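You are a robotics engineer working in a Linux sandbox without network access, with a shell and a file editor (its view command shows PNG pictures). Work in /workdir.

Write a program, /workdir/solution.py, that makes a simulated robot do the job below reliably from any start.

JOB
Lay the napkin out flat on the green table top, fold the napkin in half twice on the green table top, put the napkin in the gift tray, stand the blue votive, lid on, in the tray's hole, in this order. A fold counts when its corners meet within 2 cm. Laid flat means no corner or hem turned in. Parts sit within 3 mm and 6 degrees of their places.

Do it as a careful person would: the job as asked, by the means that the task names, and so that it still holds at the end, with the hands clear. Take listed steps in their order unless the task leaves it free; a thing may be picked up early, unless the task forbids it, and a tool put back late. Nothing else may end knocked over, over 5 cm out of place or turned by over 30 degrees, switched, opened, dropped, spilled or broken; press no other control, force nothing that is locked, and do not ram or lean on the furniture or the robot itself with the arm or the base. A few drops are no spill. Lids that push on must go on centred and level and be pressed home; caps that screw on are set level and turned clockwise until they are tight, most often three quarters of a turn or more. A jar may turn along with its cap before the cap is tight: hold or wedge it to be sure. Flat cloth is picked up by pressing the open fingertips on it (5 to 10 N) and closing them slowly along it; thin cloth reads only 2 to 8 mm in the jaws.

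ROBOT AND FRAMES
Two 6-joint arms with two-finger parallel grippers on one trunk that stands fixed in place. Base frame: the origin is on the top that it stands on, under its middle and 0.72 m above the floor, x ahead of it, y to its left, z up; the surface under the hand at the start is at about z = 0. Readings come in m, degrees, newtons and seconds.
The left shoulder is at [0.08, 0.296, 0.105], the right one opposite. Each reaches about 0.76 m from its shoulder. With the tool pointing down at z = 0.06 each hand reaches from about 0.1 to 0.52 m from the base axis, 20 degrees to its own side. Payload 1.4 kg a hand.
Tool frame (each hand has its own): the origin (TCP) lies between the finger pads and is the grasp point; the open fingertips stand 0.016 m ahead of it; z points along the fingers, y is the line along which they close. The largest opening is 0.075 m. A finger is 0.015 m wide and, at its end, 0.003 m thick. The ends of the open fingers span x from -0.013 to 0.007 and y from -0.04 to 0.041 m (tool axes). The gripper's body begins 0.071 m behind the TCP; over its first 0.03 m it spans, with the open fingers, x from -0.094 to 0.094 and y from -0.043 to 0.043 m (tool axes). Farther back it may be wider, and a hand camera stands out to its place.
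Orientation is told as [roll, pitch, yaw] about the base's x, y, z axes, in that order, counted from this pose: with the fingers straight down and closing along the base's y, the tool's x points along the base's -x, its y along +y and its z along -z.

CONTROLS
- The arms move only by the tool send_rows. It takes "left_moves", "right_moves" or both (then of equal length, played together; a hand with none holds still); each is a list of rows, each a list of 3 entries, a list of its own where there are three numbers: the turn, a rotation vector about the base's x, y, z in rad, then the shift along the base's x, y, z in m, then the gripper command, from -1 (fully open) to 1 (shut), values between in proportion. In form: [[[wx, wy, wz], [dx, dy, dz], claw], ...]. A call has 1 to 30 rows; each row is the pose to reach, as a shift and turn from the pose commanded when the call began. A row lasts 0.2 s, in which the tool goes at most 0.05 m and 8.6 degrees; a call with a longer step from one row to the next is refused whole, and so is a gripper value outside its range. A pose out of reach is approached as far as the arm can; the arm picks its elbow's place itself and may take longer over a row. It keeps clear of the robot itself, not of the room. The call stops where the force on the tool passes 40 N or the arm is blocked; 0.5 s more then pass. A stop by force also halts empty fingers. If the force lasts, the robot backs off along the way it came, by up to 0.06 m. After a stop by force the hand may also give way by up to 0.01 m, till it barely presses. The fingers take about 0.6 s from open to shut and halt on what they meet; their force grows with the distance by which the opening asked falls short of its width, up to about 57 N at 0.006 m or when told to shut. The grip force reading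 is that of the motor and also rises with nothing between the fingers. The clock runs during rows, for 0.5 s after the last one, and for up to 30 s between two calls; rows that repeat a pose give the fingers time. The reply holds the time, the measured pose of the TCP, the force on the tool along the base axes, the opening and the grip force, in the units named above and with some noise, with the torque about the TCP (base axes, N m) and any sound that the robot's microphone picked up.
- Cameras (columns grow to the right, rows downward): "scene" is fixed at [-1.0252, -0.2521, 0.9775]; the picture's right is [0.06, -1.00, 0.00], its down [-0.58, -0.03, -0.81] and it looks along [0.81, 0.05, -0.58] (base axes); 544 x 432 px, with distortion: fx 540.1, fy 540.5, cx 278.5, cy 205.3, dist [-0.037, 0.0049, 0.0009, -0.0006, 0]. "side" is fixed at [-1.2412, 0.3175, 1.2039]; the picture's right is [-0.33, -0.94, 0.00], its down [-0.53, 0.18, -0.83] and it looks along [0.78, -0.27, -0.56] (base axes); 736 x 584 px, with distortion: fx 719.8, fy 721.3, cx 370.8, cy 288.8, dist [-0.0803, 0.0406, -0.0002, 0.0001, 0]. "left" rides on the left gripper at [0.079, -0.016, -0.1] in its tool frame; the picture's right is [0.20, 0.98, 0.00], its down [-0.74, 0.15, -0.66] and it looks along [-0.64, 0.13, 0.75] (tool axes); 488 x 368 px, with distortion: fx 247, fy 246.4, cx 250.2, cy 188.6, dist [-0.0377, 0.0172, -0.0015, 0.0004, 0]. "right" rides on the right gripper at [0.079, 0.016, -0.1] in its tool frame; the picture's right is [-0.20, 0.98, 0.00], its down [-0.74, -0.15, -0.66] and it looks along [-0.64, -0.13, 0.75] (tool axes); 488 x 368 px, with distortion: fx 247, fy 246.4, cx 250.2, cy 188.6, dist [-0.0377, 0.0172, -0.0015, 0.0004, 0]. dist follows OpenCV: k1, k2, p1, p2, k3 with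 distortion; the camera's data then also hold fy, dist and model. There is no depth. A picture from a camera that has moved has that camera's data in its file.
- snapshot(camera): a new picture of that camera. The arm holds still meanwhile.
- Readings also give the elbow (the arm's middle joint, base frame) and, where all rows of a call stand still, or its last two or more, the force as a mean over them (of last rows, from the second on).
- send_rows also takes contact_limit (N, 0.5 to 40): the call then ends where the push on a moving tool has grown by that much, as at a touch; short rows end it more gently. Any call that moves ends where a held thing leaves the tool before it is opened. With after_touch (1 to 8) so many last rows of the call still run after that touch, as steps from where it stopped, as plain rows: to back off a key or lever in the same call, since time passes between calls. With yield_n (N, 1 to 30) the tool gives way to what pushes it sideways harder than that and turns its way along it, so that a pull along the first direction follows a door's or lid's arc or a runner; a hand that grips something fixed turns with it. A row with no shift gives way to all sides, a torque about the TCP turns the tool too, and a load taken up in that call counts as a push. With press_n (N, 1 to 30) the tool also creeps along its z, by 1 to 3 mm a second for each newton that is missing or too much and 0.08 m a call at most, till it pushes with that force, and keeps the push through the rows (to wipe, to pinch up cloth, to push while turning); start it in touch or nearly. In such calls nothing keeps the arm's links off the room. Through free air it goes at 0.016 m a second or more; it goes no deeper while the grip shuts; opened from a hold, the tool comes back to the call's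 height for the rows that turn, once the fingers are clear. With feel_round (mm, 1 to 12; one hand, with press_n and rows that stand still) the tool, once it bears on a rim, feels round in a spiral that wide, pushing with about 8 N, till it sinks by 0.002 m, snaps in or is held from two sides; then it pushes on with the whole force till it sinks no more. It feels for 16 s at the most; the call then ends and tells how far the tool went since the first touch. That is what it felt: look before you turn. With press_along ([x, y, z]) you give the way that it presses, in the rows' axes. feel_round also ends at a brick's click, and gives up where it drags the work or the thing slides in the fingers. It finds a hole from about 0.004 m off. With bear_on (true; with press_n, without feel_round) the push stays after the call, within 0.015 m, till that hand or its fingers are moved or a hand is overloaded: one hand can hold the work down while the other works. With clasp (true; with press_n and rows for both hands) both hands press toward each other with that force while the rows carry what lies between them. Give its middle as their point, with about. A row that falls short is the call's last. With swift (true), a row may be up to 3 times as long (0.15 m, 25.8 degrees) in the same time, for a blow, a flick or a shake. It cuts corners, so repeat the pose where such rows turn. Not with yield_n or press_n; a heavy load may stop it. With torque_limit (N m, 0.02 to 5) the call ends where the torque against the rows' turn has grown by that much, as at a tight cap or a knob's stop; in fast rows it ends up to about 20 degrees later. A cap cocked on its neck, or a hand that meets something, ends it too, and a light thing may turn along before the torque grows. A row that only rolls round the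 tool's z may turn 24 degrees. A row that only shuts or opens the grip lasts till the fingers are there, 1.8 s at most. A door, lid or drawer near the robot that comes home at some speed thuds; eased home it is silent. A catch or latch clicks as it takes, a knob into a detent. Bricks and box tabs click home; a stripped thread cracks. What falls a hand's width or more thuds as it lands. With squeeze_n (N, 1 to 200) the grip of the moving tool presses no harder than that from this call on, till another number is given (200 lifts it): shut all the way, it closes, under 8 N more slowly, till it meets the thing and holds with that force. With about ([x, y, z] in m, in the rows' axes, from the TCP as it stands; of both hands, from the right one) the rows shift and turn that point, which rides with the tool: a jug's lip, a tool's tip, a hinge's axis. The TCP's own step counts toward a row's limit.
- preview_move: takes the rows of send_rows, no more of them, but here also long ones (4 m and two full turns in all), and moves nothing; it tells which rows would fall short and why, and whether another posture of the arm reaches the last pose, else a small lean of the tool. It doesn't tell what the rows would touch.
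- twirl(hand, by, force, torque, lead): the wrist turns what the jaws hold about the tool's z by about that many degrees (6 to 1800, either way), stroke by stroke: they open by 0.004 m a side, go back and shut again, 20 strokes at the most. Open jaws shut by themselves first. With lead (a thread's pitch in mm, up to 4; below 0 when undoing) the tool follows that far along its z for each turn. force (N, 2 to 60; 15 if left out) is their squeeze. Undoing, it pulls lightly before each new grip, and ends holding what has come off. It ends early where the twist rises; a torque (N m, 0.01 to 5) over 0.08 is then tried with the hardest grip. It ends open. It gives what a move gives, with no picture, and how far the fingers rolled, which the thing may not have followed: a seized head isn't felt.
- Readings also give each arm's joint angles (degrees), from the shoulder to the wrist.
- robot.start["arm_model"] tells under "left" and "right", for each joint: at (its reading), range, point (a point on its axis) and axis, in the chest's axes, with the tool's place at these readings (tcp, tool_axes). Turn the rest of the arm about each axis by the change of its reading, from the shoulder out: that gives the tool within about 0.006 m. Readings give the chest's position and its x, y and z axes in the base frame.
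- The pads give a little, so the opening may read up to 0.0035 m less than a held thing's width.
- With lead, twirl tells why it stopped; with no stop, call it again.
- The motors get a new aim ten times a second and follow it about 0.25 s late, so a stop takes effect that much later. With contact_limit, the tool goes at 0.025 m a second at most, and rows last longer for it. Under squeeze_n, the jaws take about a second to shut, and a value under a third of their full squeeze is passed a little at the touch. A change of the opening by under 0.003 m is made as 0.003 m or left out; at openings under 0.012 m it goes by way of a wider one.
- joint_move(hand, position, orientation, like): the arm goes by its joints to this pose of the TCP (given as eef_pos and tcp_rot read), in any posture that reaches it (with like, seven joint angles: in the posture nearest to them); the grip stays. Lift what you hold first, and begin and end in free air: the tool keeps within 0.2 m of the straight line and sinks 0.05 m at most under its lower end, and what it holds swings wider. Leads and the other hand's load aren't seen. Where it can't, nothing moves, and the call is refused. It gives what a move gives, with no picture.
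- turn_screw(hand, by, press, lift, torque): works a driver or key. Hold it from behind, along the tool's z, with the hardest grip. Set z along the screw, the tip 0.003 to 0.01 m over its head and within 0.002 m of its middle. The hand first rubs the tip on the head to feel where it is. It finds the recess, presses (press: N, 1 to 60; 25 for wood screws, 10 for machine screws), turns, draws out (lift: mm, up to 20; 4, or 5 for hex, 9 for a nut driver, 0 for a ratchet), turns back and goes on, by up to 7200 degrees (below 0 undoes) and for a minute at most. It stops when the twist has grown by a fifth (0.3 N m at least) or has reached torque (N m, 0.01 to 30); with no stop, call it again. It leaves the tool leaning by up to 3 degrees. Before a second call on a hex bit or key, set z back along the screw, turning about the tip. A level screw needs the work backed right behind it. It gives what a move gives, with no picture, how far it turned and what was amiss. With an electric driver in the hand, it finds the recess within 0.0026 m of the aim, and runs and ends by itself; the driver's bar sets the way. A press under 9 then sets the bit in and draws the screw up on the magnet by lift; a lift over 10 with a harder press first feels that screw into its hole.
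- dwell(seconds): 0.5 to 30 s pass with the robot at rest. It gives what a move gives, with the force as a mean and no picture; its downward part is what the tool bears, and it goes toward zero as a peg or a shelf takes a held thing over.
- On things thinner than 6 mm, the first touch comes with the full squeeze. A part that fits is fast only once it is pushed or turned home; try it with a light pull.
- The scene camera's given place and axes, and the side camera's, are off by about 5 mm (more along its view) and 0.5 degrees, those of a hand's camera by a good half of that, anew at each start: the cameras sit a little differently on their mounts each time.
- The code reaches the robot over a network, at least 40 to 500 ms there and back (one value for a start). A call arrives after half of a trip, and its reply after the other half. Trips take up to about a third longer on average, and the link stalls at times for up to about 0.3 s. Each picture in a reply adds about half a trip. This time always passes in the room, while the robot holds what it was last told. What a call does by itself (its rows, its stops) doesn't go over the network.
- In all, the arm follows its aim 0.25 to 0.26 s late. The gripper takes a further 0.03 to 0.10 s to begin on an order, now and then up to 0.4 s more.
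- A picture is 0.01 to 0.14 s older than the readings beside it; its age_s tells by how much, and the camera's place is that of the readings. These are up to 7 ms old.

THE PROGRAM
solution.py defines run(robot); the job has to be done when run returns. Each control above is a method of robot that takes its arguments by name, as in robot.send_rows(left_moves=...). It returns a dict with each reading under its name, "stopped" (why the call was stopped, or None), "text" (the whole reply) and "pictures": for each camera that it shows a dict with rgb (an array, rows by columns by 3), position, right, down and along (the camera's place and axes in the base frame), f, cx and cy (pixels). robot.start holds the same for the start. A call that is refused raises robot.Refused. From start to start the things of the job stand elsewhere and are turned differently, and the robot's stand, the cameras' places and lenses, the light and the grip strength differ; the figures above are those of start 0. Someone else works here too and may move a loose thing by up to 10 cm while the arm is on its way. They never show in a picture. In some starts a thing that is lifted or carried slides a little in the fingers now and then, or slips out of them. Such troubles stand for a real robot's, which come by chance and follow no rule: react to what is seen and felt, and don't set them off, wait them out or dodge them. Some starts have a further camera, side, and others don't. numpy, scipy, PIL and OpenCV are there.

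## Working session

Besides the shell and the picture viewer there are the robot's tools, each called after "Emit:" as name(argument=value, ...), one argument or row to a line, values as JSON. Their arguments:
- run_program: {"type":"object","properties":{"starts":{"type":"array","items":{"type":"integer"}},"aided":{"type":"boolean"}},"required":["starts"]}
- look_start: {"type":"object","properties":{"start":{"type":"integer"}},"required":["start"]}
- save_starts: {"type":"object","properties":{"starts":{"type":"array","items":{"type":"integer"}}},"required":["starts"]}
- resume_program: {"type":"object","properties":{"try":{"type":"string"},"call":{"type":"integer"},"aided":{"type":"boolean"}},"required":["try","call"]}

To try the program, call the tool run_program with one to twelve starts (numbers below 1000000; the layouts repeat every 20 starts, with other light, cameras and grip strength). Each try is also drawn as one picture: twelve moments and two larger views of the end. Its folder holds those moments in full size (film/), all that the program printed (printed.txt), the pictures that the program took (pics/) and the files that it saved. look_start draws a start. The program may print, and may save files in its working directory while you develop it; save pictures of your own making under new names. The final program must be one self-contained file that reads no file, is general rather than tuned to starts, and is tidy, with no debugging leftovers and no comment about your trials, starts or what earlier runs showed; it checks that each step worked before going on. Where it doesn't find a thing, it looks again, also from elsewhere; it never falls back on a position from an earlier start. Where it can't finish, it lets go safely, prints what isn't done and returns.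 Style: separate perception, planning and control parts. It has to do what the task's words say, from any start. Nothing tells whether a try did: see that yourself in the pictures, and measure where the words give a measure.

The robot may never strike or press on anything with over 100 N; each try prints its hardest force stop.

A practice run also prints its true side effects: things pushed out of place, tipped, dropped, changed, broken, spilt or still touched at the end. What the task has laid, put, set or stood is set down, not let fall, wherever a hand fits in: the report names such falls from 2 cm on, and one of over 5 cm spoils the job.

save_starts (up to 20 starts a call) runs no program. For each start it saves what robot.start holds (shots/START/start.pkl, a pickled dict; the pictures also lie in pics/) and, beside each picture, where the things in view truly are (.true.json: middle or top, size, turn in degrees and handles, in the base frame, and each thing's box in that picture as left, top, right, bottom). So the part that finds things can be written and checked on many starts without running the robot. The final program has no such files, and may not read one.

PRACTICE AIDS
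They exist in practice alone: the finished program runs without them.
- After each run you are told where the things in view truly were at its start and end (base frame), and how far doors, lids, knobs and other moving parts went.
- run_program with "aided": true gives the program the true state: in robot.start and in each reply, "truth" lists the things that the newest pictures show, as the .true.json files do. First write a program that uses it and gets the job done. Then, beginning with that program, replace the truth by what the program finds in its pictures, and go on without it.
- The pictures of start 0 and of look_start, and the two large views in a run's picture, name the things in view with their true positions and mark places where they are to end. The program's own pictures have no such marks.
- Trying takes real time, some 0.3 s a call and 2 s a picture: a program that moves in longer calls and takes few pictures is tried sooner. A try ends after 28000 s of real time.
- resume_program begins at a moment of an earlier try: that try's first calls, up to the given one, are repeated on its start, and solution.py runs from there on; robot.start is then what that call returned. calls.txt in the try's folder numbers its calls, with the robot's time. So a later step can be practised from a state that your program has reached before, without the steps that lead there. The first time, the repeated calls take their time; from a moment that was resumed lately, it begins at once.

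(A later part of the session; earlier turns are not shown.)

```bash
cd /workdir; cat src/n_parts.py src/k_partplan.py src/h_eyes.py src/e_viewplan.py
```

```text
class Parts:
    """What the hands do with the lid and the votive."""

    SQUEEZE, TOUCH, GUARD = 30, 5, 12
    MOVED = 0.024        # a thing that is farther than this from where it was seen has been moved

    def __init__(self, motion, eyes):
        self.motion, self.eyes = motion, eyes

    def see(self, camera):
        return PartView(self.eyes.picture(camera), self.eyes.open_table)

    def nearest_hand(self, point):
        return min(HANDS, key=lambda h: np.linalg.norm(point[:2] - self.motion.arms[h].chain.foot))

    def search(self, name, find, radius, last=None):
        """Looks for a thing with a hand: where it was last, where the scene camera sees it, then all over the table.
        Returns its pose and the view."""
        def places():
            if last is not None:
                yield last.place, radius + 0.06
            seen = find(self.see("scene"))
            if seen:
                yield seen.place, radius + 0.03
            x0, x1, y0, y1 = self.eyes.calibration.extent
            for hand, y in itertools.product(HANDS[::-1], (0.3, 0.45, -0.15)):
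                foot = self.motion.arms[hand].chain.foot
                if y0 + 0.05 < foot[1] + SIGN[hand] * y < y1:
                    yield np.array([0.7 * x0 + 0.3 * x1, foot[1] + SIGN[hand] * y]), 0.24

        for place, reach in places():
            hand = self.nearest_hand(place)
            view = PartView(self.eyes.look({hand: disc_points(place, reach)}, lowest=0.12)[0], self.eyes.open_table)
            pose = find(view)
            if pose:
                return pose, view
        raise Unfinished(f"the {name} was not found")

    def shift(self, hand, by, **options):
        return self.motion.go({hand: Move(self.motion.aim(hand)[0] + by)}, **options)

    def holds(self, hand, shape):
        width = FIN_THICKNESS if shape is LID else 2 * VOTIVE_RADIUS
        return self.motion.opening[hand] == 0 and -0.004 < self.motion.reading(hand, "opening") - width < 0.003

    def height(self, hand, held):
        return held.carried_by(Pose(*self.motion.tip(hand))).place[2]

    def let_go(self, hand, shape):
        self.motion.go({hand: Move(opening=FULL_OPENING)}, least_rows=3, rest=1)
        self.shift(hand, UP * (0.045 if shape is LID else 0.07), speed=0.12, rest=1)

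    def take(self, hand, shape, pose, q):
        """Grips the lid or the votive in posture q, looking on the way down.
        Returns its pose in the tool's frame, or None if it has not been taken."""
        motion, arm = self.motion, self.motion.arms[hand]
        tip, axes = arm.tip(q)
        opening, rise = (0.04, 0.03) if shape is LID else (FULL_OPENING, 0.052)
        above = arm.follow(tip + UP * max(rise, 0.075), axes, q, motion.balls(OTHER[hand]))[0]
        if motion.travel({hand: above}, FULL_OPENING, floor=0.088) or motion.go({hand: Move(tip + UP * rise, axes)}, rest=1):
            return None
        touched = False
        for _ in range(5):
            view = self.see(hand)
            pose = view.round_thing_near(shape, pose)
            miss = None if pose is None else grip_tips(shape, pose, axes) - view.view.tool.place
            if miss is None or np.linalg.norm(miss[:2]) > (0.007 if touched else self.MOVED):
                break
            if np.linalg.norm(miss) < 0.0035:
                motion.go({hand: Move(opening=0.0)}, least_rows=3, rest=1, squeeze_n=self.SQUEEZE)
                if not self.holds(hand, shape):
                    break
                held = pose.within(view.view.tool)
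                return Pose(held.place * [1, 0, 1], held.axes)
            aim = motion.aim(hand)[0]
            touched = motion.go({hand: [Move(aim + miss * [1, 1, 0], opening=opening), Move(aim + miss)]},
                                speed=0.05, least_rows=2, rest=1, contact_limit=self.GUARD)
        self.let_go(hand, shape)
        return None

    def carry(self, hand, shape, held, place, clear):
        """Brings the held thing above `place`, its underside at the height `clear`. Returns whether it got there."""
        motion, arm = self.motion, self.motion.arms[hand]
        tip, axes = motion.aim(hand)
        cost, q = part_placing(arm, held, place, wrap(yaw_of(axes) - arm.facing(tip)))
        if not np.isfinite(cost):
            return False
        end, end_axes = arm.tip(q)
        lift = Move(tip + UP * max(clear - (tip + axes @ held.place)[2], 0.0))
        over = Move(end + UP * (clear - place[2]), end_axes)
        if motion.plan({hand: [lift, over]})[1] < 0.004:
            stopped = motion.go({hand: [lift, over]}, speed=0.14, rest=1)
        else:
            above = arm.follow(over.point, end_axes, q, motion.balls(OTHER[hand]))[0]
            stopped = motion.travel({hand: above}, floor=over.point[2] - 0.005)
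        return not stopped and self.holds(hand, shape)

    def lower(self, hand, shape, held, target, heights):
        """Lowers the held thing through these heights over its place, which `target` finds in each new picture.
        Returns its pose in the tool's frame and the place, once it is upright and centred at the last height."""
        motion, place = self.motion, None
        for height in heights + heights[-1:] * 3:
            view = self.see(hand)
            tool = view.view.tool
            thing = view.held(shape, held.carried_by(tool), tool.axes[:, 1])
            if thing is None or not self.holds(hand, shape):
                return held, None
            held = thing.within(tool)
            view.hide(shape, thing)
            place = target(view)
            if place is None:
                return held, None
            miss, level = place + UP * height - thing.place, thing.tilt < np.radians(4)
            if height == heights[-1] and np.linalg.norm(miss * [1, 1, 0.3]) < 0.0018 and level:
                break
            aim, axes = motion.aim(hand)
            axes = axes if level else upright_axes(held, yaw_of(axes))
            by = miss if level else place + UP * height - axes @ held.place - tool.place
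            paths, short = motion.plan({hand: [Move(aim + by * [1, 1, 0], axes), Move(aim + by)]}, 0.08)
            askew = turn_vector(motion.arms[hand].tip(paths[hand][-1][0])[1] @ axes.T)
            if np.linalg.norm(miss[:2]) > self.MOVED or short > 0.003 or np.linalg.norm(askew) > 0.04 or motion.play(paths, rest=1):
                return held, None
        return held, place

    def seat(self, hand, held, place, force, home):
        """Sets the held thing down on the place right under it and presses it till it is less than `home` above it,
        feeling for the way in if it has to. Returns whether it got there."""
        motion = self.motion
        self.shift(hand, -UP * (self.height(hand, held) - place[2] + 0.006), speed=0.025, contact_limit=self.TOUCH)
        for feel in ({}, {"feel_round": 4}):
            motion.play({hand: [(motion.aimed_joints(hand), 0.0)] * 8}, press_n=force, press_along=[0, 0, -1], **feel)
            if self.height(hand, held) - place[2] < home:
                return True
        return False

    def set_back(self, hand, shape, held, place):
        """Stands the held thing on the table at the place where it was taken, and lets go."""
        if self.holds(hand, shape):
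            self.carry(hand, shape, held, place, 0.07)
            for _ in range(3):
                height = self.height(hand, held)
                if height > 0.004:
                    self.shift(hand, -UP * (height + 0.003), contact_limit=self.GUARD)
        self.let_go(hand, shape)
def cheapest_posture(arm, tips, axes, costs, rise, neighbour=None):
    """Of these fingertip places and tool axes, the cheapest that the arm reaches with room to spare, also `rise`
    higher: its cost and joint angles. The cost is infinite if there is none."""
    outward = at_height(heading(arm.facing(tips.mean(0))), 0.0)
    (q, reached), (above, reached_above) = arm.reach(tips, axes), arm.reach(tips + UP * rise + 0.006 * outward, axes)
    room = np.minimum(arm.clearance(q, neighbour), arm.clearance(above, neighbour))
    costs = costs + 0.3 * (q[:, 5] / np.radians(100)) ** 4 + 20 * np.maximum(0.02 - room, 0)
    costs = np.where(reached & reached_above & (room > 0), costs, np.inf)
    return float(costs.min()), q[np.argmin(costs)]


def grip_tips(shape, pose, axes):
    """Where the fingertips go to hold the lid by its fin, or the votive by its sides."""
    height, depth = (FIN_MIDDLE, 0.003) if shape is LID else (0.04, 0.007)
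    return pose.place + UP * height + axes[..., 2] * (depth - 0.6 * FINGER_WIDTH * np.abs(axes[..., 2, :1]))


def part_grip(arm, shape, pose, fin_yaw=None):
    """The cost and the joint angles of the best grip on the lid or the votive."""
    yaws = YAWS if fin_yaw is None else YAWS + fin_yaw
    yaw, lean = (x.ravel() for x in np.meshgrid(yaws, np.radians([0, 10, -10, 20, -20, 30, -30, 40, -40])))
    axes = turn(yaw[:, None] * UP) @ TOOL_DOWN @ turn(lean[:, None] * [0.0, 1.0, 0.0])
    askew = 0.0 if fin_yaw is None else np.abs(wrap(yaw - fin_yaw, np.pi))
    costs = (lean / np.radians(25)) ** 2 + np.where(askew < np.radians(50), (askew / np.radians(20)) ** 2, np.inf)
    return cheapest_posture(arm, grip_tips(shape, pose, axes), axes, costs, 0.035)


def upright_axes(held, yaw):
    """Tool axes of about that yaw with which a thing stands upright that is `held` in the tool's frame."""
    axes = turn(np.asarray(yaw)[..., None] * UP) @ TOOL_DOWN
    own_up = axes @ held.axes[:, 2]
    return turn(np.cross(own_up, UP) * np.arccos(np.clip(own_up[..., 2:], -1, 1))
                / (np.linalg.norm(own_up[..., :2], axis=-1, keepdims=True) + 1e-9)) @ axes


def part_placing(arm, held, place, roll):
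    """The cost and the joint angles with which a held thing stands upright at `place`, the wrist's roll near `roll`."""
    axes = upright_axes(held, YAWS)
    costs = 0.1 * np.abs(wrap(YAWS - arm.facing(place) - roll))
    return cheapest_posture(arm, place - axes @ held.place, axes, costs, 0.04)
class Eyes:
    """Takes pictures and hands them on with true camera poses, colours and the robot masked out."""

    def __init__(self, motion, start):
        self.motion = motion
        self.tints = {}
        self.scene = self._prepare("scene", start["pictures"]["scene"])
        extent = table_extent(self.scene, self.scene.colours)
        self.room = Room(extent[1] - 0.02, [arm.chain.foot for arm in motion.arms.values()])
        self.cameras = {}
        for hand, arm in motion.arms.items():
            arm.room = self.room
            self.cameras[hand] = HandCamera(View(start["pictures"][hand]), *arm.chain.pose(motion.read_joints(hand)))
        self.calibration = Calibration(motion.arms, self.cameras, extent)
        for hand in HANDS:
            self._prepare(hand, start["pictures"][hand])

    def _prepare(self, camera, picture):
        view, motion = View(picture), self.motion
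        if camera in HANDS:
            opening = float(motion.reading(camera, "opening"))
            view.free = self.cameras[camera].free_pixels(opening)
        view.colours = Colours(view, self.tints.get(camera, self.tints.get("scene")))
        self.tints[camera] = view.colours.tint
        if camera in HANDS:
            q = self.calibration.joints_of(camera, motion.read_joints(camera), view)
            self.calibration.add_picture(camera, q, opening, view, view.colours)
            if len(self.calibration.sightings) > 2:
                self.room.table_back = self.calibration.extent[1]
        for hand, arm in motion.arms.items():
            seen = arm.chain.ball_link < (3 if hand == camera else 6)
            view.cover_balls(arm.balls(motion.joints(hand))[seen], arm.chain.ball_radius[seen])
        return view

    def picture(self, camera):
        return self._prepare(camera, self.motion.robot.snapshot(camera=camera)["pictures"][camera])

    def look(self, targets, **wishes):
        """Takes each hand to where it sees its targets well, and returns their views."""
        motion = self.motion
        postures = {h: motion.aimed_joints(h) for h in HANDS}
        for hand, points in targets.items():
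            neighbour = motion.arms[OTHER[hand]].balls(postures[OTHER[hand]])
            postures[hand] = best_lookout(motion.arms[hand], self.cameras[hand], points, motion.joints(hand), neighbour, **wishes)
        motion.travel({h: postures[h] for h in targets}, FULL_OPENING)
        return [self.picture(h) for h in targets]

    def open_table(self, points, eye):
        """Which points lie on the table, and are not hidden from `eye` by the mast or the arms' feet."""
        x, y = points[..., 0], points[..., 1]
        x0, x1, y0, y1 = self.calibration.extent
        free = (x > x0 + 0.005) & (x < x1 - 0.005) & (y > y0 + 0.005) & (y < y1 - 0.005)
        for arm in self.motion.arms.values():
            free &= (np.abs(x - arm.chain.foot[0]) > 0.039) | (np.abs(y - arm.chain.foot[1]) > 0.104)
        for z in (0.0, 0.02, 0.04):
            shadow = eye[:2] * z / (z - eye[2])
            free &= np.hypot(x - shadow[0], y - shadow[1]) > (Room.MAST_FOOT_RADIUS + 0.003) * eye[2] / (eye[2] - z)
        return free
def disc_points(centre, radius, z=0.0):
    ring = [np.asarray(centre[:2]) + r * heading(a) for r, n in ((radius, 12), (radius / 2, 6))
            for a in np.linspace(0, 2 * np.pi, n, endpoint=False)]
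    return np.array([at_height(p, z) for p in ring + [centre]])


def best_lookout(arm, camera, targets, q_now, neighbour, lowest=0.10, sharp=900.0):
    """Joint angles from which the hand's camera sees most of `targets`, large and from above.
    `neighbour` holds the other arm's balls, which may also block the sight;
    `sharp` is the resolution in pixels a metre beyond which nothing is gained."""
    chain, view = arm.chain, camera.model
    free = camera.free_pixels(FULL_OPENING, margin=9).astype(np.uint8)
    free[[0, -1]], free[:, [0, -1]] = 0, 0
    room = cv2.distanceTransform(free, cv2.DIST_L2, 3) - cv2.distanceTransform(1 - free, cv2.DIST_L2, 3)
    mount_place, mount_axes = camera.mount()

    def worth(q):
        position, axes = chain.pose(q)
        position = position + arm.base
        place = position + axes @ mount_place
        sight = targets - place[:, None]
        pixels = view.pixels(sight @ axes @ mount_axes.T)
        index = np.clip(np.rint(pixels).astype(int), 0, view.size - 1)
        inside = room[index[..., 1], index[..., 0]] - np.abs(pixels - index).sum(-1)
        distance = np.linalg.norm(sight, axis=2)
        steep = np.clip(-sight[..., 2] / distance, 0, 1)
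        quality = np.minimum(view.lens[0, 0] * steep / distance / sharp, 1.0) ** 0.6 * steep
        reach = np.einsum("nbk,ntk->nbt", neighbour - place[:, None], sight / distance[..., None])
        aside = np.sum((neighbour - place[:, None]) ** 2, -1)[..., None] - reach ** 2
        blocked = np.any((aside < chain.ball_radius[:, None] ** 2) & (reach > 0) & (reach < distance[:, None]), axis=1)
        value = np.mean(quality * ~blocked * np.clip(inside / 14, 0, 1) + 0.001 * np.minimum(inside, 0).clip(-200), 1)
        low = np.minimum((position + axes @ TIP)[:, 2] - 0.04 * np.abs(axes[:, 2, 1]), place[:, 2] - 0.03)
        tight = np.maximum.reduce([0.015 - arm.clearance(q, neighbour), lowest - low,
                                   0.1 * (axes[:, 2, 2] + 0.45), np.zeros(len(q))])
        return value - 20 * tight - 0.02 * np.abs(q - q_now).max(1)

    random = np.random.default_rng(0)
    low, high = arm.limits()
    low, high = low + 0.03, high - 0.03
    middle = arm.guess(targets.mean(0)) + np.radians([0, -10, -15, 0, 0, 0])
    pool = np.clip(middle + random.normal(size=(2500, 6)) * np.radians([30, 25, 25, 20, 25, 70]), low, high)
    for spread in (14, 9, 6, 4, 2.5, 1.5):
        best = pool[np.argsort(-worth(pool))[:16]]
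        scatter = random.normal(size=(480, 6)) * np.radians(spread) * [0.7, 0.7, 0.7, 1, 1, 2]
        pool = np.vstack([best, np.clip(np.repeat(best, 30, 0) + scatter, low, high)])
    return pool[np.argmax(worth(pool))]
```

```bash
cd /workdir && cat src/i_things.py; grep -hE "seated|lowered|took|found" runs/041_start*/log.txt runs/042_start4/log.txt | cut -c1-170 | grep -E "seated" 
```

```text
def rings(profile):
    """Points of a round thing, from pairs of radius and height."""
    return np.array([at_height(r * heading(a), z) for r, z in profile for a in np.radians(np.arange(0, 360, 7.5))])


VOTIVE_RADIUS, VOTIVE_HEIGHT, LID_SEAT = 0.027, 0.054, 0.048      # the lid's underside stands at LID_SEAT
FIN_RADIUS, FIN_THICKNESS, FIN_MIDDLE = 0.012, 0.0076, 0.018
TRAY_SIZE, TRAY_FLOOR = np.array([0.29, 0.21, 0.028]), 0.005      # the tray's x points to the end with the hole
HOLE_RADIUS, HOLE_MIDDLE = 0.028, np.array([0.1025, 0.0, 0.024])
BED_MIDDLE, BED_SIZE = np.array([-0.037, 0.0, TRAY_FLOOR]), np.array([0.202, 0.196])

VOTIVE = rings([(0.017, 0.0), (0.0225, 0.005), (VOTIVE_RADIUS, 0.019), (VOTIVE_RADIUS, VOTIVE_HEIGHT)])
LID = rings([(VOTIVE_RADIUS, 0.007), (VOTIVE_RADIUS, 0.011)])
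SHUT_VOTIVE = np.vstack([VOTIVE, LID + UP * (LID_SEAT - 0.001)])
HOLE = rings([(HOLE_RADIUS, 0.0)])
TRAY = np.array(list(itertools.product((-0.5, 0.5), (-0.5, 0.5), (0.0, 1.0)))) * TRAY_SIZE


def outline_samples(pixels, step=3.0):
    """Places along the convex hull of the pixels: the two pixels that each lies between, and how far along."""
    hull = cv2.convexHull(pixels.astype(np.float32), returnPoints=False)[:, 0]
    after = np.roll(hull, -1)
    arc = np.r_[0, np.cumsum(np.linalg.norm(pixels[after] - pixels[hull], axis=1))]
    spots = np.linspace(0, arc[-1], int(np.clip(arc[-1] / step, 24, 400)), endpoint=False)
    piece = np.searchsorted(arc, spots, side="right") - 1
    return hull[piece], after[piece], ((spots - arc[piece]) / np.diff(arc)[piece])[:, None]


def fit_outline(view, layer, contrast, shape, guess, freedom, reaches=(14, 7, 4, 4)):
    """The pose near `guess` at which the outline of `shape` lies where `layer` falls off by `contrast` or more.
    Each row of `freedom` is a likely shift and turn of the thing, in the base's axes."""
    def posed(x):
        change = x @ freedom
        return Pose(guess.place + change[:3], turn(change[3:]) @ guess.axes)

    x, fit = np.zeros(len(freedom)), 0.0
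    for reach in reaches:
        pixels = view.project(posed(x).at(shape))
        first, second, share = outline_samples(pixels)
        spots, along = pixels[first] * (1 - share) + pixels[second] * share, pixels[second] - pixels[first]
        outward = np.c_[along[:, 1], -along[:, 0]] / np.linalg.norm(along, axis=1, keepdims=True)
        steps = np.arange(-reach - 3, reach + 3.1, 0.5)
        lines = spots[:, None] + steps[:, None] * outward[:, None]
        profiles = sample_at(layer, lines)
        falls = (profiles[:, :-12] - profiles[:, 12:]) * view.shows(lines[:, :-12]) * view.shows(lines[:, 12:])
        best = np.argmax(falls * (1 - 0.3 * np.abs(steps[6:-6]) / reach), axis=1)
        seen = view.shows(lines[:, ::4]).all(1)
        used = falls[np.arange(len(best)), best] > contrast
        if used.sum() < 12 or seen.sum() < 12:
            return Pose(guess.place, guess.axes)
        window = np.take_along_axis(profiles, best[:, None] + np.arange(13), axis=1)
        edges = np.sum(spots * outward, 1) + steps[best + 6] + half_way(window, np.arange(-3, 3.1, 0.5))

        def misses(x):
            pixels = view.project(posed(x).at(shape))
            return np.sum((pixels[first] * (1 - share) + pixels[second] * share) * outward, 1) - edges

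        for _ in range(5):
            miss = misses(x)
            slopes = np.array([misses(x + 0.01 * e) - miss for e in np.eye(len(x))]).T / 0.01
            weights = used * 40 / used.sum() / (1 + (miss / (0.2 * reach)) ** 2)
            x = x - np.linalg.solve(slopes.T * weights @ slopes + np.eye(len(x)), slopes.T @ (weights * miss) + x)
        fit = np.sum((np.abs(misses(x)) < 1.5) & used & seen) / max(seen.sum(), 0.4 * len(seen))
    return Pose(posed(x).place, posed(x).axes, float(fit))


def silhouette(view, points, margin=0):
    mask = np.zeros(view.free.shape, np.uint8)
    cv2.fillConvexPoly(mask, cv2.convexHull(np.rint(view.project(points)).astype(np.int32)), 1)
    return ndimage.binary_dilation(mask, iterations=margin) if margin else mask > 0


class PartView:
    """The votive, its lid and the tray in one picture."""

    BLUE, CONTRAST = 0.2, 0.07
    SLIDING = np.eye(6)[:3] * [0.02, 0.02, 0.003, 0, 0, 0]      # the height is as uncertain as the camera's

    def __init__(self, view, open_table):
        self.view, self.open_table = view, open_table
        self.blue = view.colours.blue - view.colours.red
        balanced = view.rgb.astype(np.float32) / np.exp([view.colours.tint[0], 0.0, view.colours.tint[1]])
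        level = np.percentile(view.colours.light[view.free], 60)
        self.coolness = cv2.GaussianBlur(balanced[..., 2] - balanced[..., 0], (0, 0), 0.7) / level
        self.darkness = -view.colours.light / level

    def _on_table(self, mask, z):
        """The part of the mask that may show something at height z over the table."""
        mask = mask & self.view.free & (self.view.colours.light > 25)
        if mask.any():
            mask[mask] = self.open_table(self.view.on_level(np.argwhere(mask)[:, ::-1], z), UP)
        return mask

    def hide(self, shape, pose):
        self.view.free = self.view.free & ~silhouette(self.view, pose.at(shape), margin=3)

    def round_thing(self, shape, z=0.0):
        """The best place for a blue thing of that shape that stands at height z; None if there is none."""
        view, middle = self.view, (shape[:, 2].min() + shape[:, 2].max()) / 2
        blue = ndimage.binary_opening(self._on_table(self.blue > self.BLUE, z + middle))
        depth = ndimage.distance_transform_edt(ndimage.binary_fill_holes(blue))
        found = []
        for _ in range(3):
            row, column = np.unravel_index(np.argmax(depth), depth.shape)
            if depth[row, column] < 4:
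                break
            cv2.circle(depth, (int(column), int(row)), int(1.6 * depth[row, column]), 0, -1)
            guess = Pose(at_height(view.on_level([column, row], z + middle)[0], z))
            found.append(self.round_thing_near(shape, guess))
        return max(filter(None, found), key=lambda pose: pose.fit, default=None)

    def round_thing_near(self, shape, guess, freedom=SLIDING):
        """The pose of a blue thing that is about at `guess`; None if it is not there."""
        pose = fit_outline(self.view, self.coolness, self.CONTRAST, shape, guess, freedom)
        top = pose.at(rings([(0.004, 0.0), (0.012, 0.0)]) + UP * (0.044 if shape is VOTIVE else shape[:, 2].max()))
        pixels = self.view.project(top)
        pixels = pixels[self.view.shows(pixels)]
        waxen = np.mean(sample_at(self.blue, pixels) < 0.5 * self.BLUE) > 0.3 if len(pixels) > 20 else shape is VOTIVE
        return pose if pose.fit > 0.6 and waxen == (shape is VOTIVE) else None

    def held(self, shape, guess, closing):
        """The pose of a thing between the jaws, where it may have slid, or turned about the line of closing."""
        pivot = guess.at(UP * (FIN_MIDDLE if shape is LID else 0.04))
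        across = unit(np.cross(closing, guess.axes[:, 2]))
        freedom = np.array([[*across * 0.008, 0, 0, 0], [*guess.axes[:, 2] * 0.004, 0, 0, 0], [*closing * 0.002, 0, 0, 0],
                            [*np.cross(closing, guess.place - pivot) * 0.2, *closing * 0.2]])
        return self.round_thing_near(shape, guess, freedom)

    def fin_yaw(self, lid):
        """The direction of the lid's fin, by the edges that its two faces make in the picture."""
        light = np.log(self.view.rgb.astype(np.float32).sum(2) + 20)
        arc = np.radians(np.arange(-45, 226, 9))
        face = np.c_[FIN_RADIUS * np.cos(arc), np.zeros(len(arc)), FIN_MIDDLE + FIN_RADIUS * np.sin(arc)]
        yaws, strength = np.radians(np.arange(0, 180, 4)), []
        for yaw in yaws:
            pose = Pose(lid.place, turn(UP * yaw))
            levels = np.array([sample_at(light, self.view.project(pose.at(face + [0, y, 0]))) for y in np.arange(-0.0075, 0.0076, 0.001)])
            steps = np.abs(ndimage.uniform_filter1d(levels[2:] - levels[:-2], 7, axis=1)).mean(1)
            strength.append(steps[:6].max() + steps[-6:].max())
        return float(yaws[np.argmax(ndimage.gaussian_filter1d(strength, 1.5, mode="wrap"))])

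    def tray(self, guess=None):
        """The tray's pose, near the guess if there is one; None if it is not seen."""
        guess = guess or self._rough_tray()
        if guess is None:
            return None
        freedom = np.vstack([self.SLIDING, [0, 0, 0, 0, 0, 0.1]])
        pose = fit_outline(self.view, -self.coolness, self.CONTRAST, TRAY, guess, freedom, (24, 12, 6, 4))
        return pose if pose.fit > 0.5 else None

    def _rough_tray(self):
        colours = self.view.colours
        wooden = self._on_table((colours.red > 0.2) & (colours.blue < -0.3 * colours.red), TRAY_SIZE[2])
        pixels = np.argwhere(largest_part(ndimage.binary_opening(wooden, iterations=2)))[::3, ::-1]
        if len(pixels) < 100:
            return None
        middle, size, angle = cv2.minAreaRect(self.view.on_level(pixels, 0.02)[:, :2].astype(np.float32) * 1000)
        yaw = np.radians(angle) + (size[1] > size[0]) * np.pi / 2
        poses = [Pose(at_height(middle, 0.0) / 1000, turn(UP * (yaw + half))) for half in (0.0, np.pi)]
        poses = [self.tray(pose) or pose for pose in poses]
        return max(poses, key=self._hole_contrast)

    def _hole_contrast(self, tray):
        inner, outer = (self.view.project(tray.at(HOLE * scale + HOLE_MIDDLE)) for scale in (0.8, 1.2))
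        darker = (sample_at(self.darkness, inner) - sample_at(self.darkness, outer))[self.view.shows(inner) & self.view.shows(outer)]
        return np.percentile(darker, 30) if len(darker) > 15 else 0.03

    def hole(self, tray):
        """The middle of the hole's rim; None if it is not seen."""
        pose = fit_outline(self.view, self.darkness, self.CONTRAST, HOLE, Pose(tray.at(HOLE_MIDDLE)), 0.2 * self.SLIDING, (6, 4, 4))
        return pose if pose.fit > 0.7 else None
seated 38.3 (np.True_, array([-0.001,  0.002, -0.004])) tip [ 0.039 -0.546  0.068] open 0.0071 lid [0.036, -0.535, 0.063] 2 dle [0.038, -0.536, 0.027] 2
seated 93.9 (np.False_, array([0.   , 0.   , 0.003])) tip [ 0.211 -0.571  0.037] open 0.0525 lid [0.212, -0.571, 0.069] 6 dle [0.211, -0.567, 0.033] 6
seated 39.0 (np.True_, array([-0.002,  0.001, -0.004])) tip [ 0.015 -0.463  0.062] open 0.0073 lid [0.013, -0.456, 0.063] 1 dle [0.014, -0.457, 0.027] 1
seated 91.7 (np.True_, array([ 0.   ,  0.001, -0.   ])) tip [ 0.211 -0.572  0.035] open 0.0532 lid [0.208, -0.566, 0.068] 2 dle [0.209, -0.566, 0.032] 2
seated 33.5 (np.True_, array([ 0.001,  0.   , -0.006])) tip [ 0.038 -0.603  0.068] open 0.0071 lid [0.039, -0.599, 0.063] 0 dle [0.039, -0.598, 0.027] 0
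seated 79.9 (np.True_, array([-0.   ,  0.001,  0.001])) tip [ 0.209 -0.568  0.038] open 0.0524 lid [0.211, -0.569, 0.069] 3 dle [0.21, -0.567, 0.033] 3
seated 37.1 (np.True_, array([-0.002, -0.   , -0.005])) tip [ 0.032 -0.673  0.065] open 0.0072 lid [0.029, -0.663, 0.063] 1 dle [0.031, -0.662, 0.027] 1
seated 74.5 (np.True_, array([-0., -0., -0.])) tip [ 0.212 -0.572  0.037] open 0.0528 lid [0.21, -0.568, 0.068] 0 dle [0.21, -0.568, 0.032] 0
seated 35.8 (np.True_, array([-0.   , -0.004, -0.001])) tip [ 0.026 -0.61   0.068] open 0.007 lid [0.023, -0.605, 0.066] 1 dle [0.023, -0.601, 0.028] 5
seated 83.8 (np.True_, array([-0.001,  0.001,  0.001])) tip [ 0.211 -0.569  0.035] open 0.0526 lid [0.21, -0.57, 0.069] 4 dle [0.209, -0.567, 0.033] 4
seated 81.5 (np.True_, array([ 0.   , -0.001, -0.005])) tip [ 0.051 -0.543  0.062] open 0.0072 lid [0.05, -0.542, 0.063] 0 dle [0.05, -0.543, 0.027] 0
seated 132.4 (np.True_, array([-0.002,  0.002, -0.   ])) tip [ 0.21  -0.566  0.033] open 0.0528 lid [0.209, -0.567, 0.068] 2 dle [0.209, -0.567, 0.032] 2
seated 33.4 (np.True_, array([-0.002,  0.002, -0.003])) tip [ 0.013 -0.519  0.067] open 0.007 lid [0.015, -0.523, 0.063] 1 dle [0.016, -0.524, 0.027] 1
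seated 86.0 (np.True_, array([-0.   , -0.   , -0.001])) tip [ 0.207 -0.565  0.034] open 0.0525 lid [0.21, -0.568, 0.068] 1 dle [0.21, -0.568, 0.032] 1
   seated t506 #79 (False, 0) tip [9, -452, 69] 0.007 lid [11, -445, 81] 1 dle [12, -444, 27] 0
   seated t533 #86 (False, 0) tip [8, -451, 69] 0.007 lid [11, -444, 82] 1 dle [12, -444, 27] 0
   seated t560 #93 (False, 0) tip [10, -452, 69] 0.007 lid [12, -445, 84] 1 dle [12, -444, 27] 0
   seated t627 #116 (False, 0) tip [9, -452, 70] 0.007 lid [11, -444, 82] 1 dle [12, -445, 27] 0
   seated t654 #123 (False, 0) tip [9, -453, 70] 0.007 lid [12, -445, 82] 1 dle [13, -444, 27] 0
   seated t681 #130 (False, 0) tip [10, -454, 70] 0.007 lid [12, -445, 83] 2 dle [13, -445, 27] 0
   seated t750 #153 (False, 0) tip [10, -454, 69] 0.0072 lid [11, -446, 83] 1 dle [13, -445, 27] 0
   seated t777 #160 (False, -1) tip [11, -454, 69] 0.0072 lid [12, -444, 83] 1 dle [13, -445, 27] 0
   seated t804 #167 (False, 0) tip [13, -453, 69] 0.0072 lid [13, -445, 84] 1 dle [13, -445, 27] 0
   seated t871 #190 (False, 0) tip [10, -451, 68] 0.0072 lid [13, -444, 82] 0 dle [13, -446, 27] 0
   seated t898 #197 (False, 0) tip [10, -451, 68] 0.0072 lid [12, -445, 83] 1 dle [13, -446, 27] 0
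   seated t928 #206 (False, 0) tip [10, -451, 68] 0.0072 lid [14, -445, 83] 1 dle [13, -446, 27] 0
```

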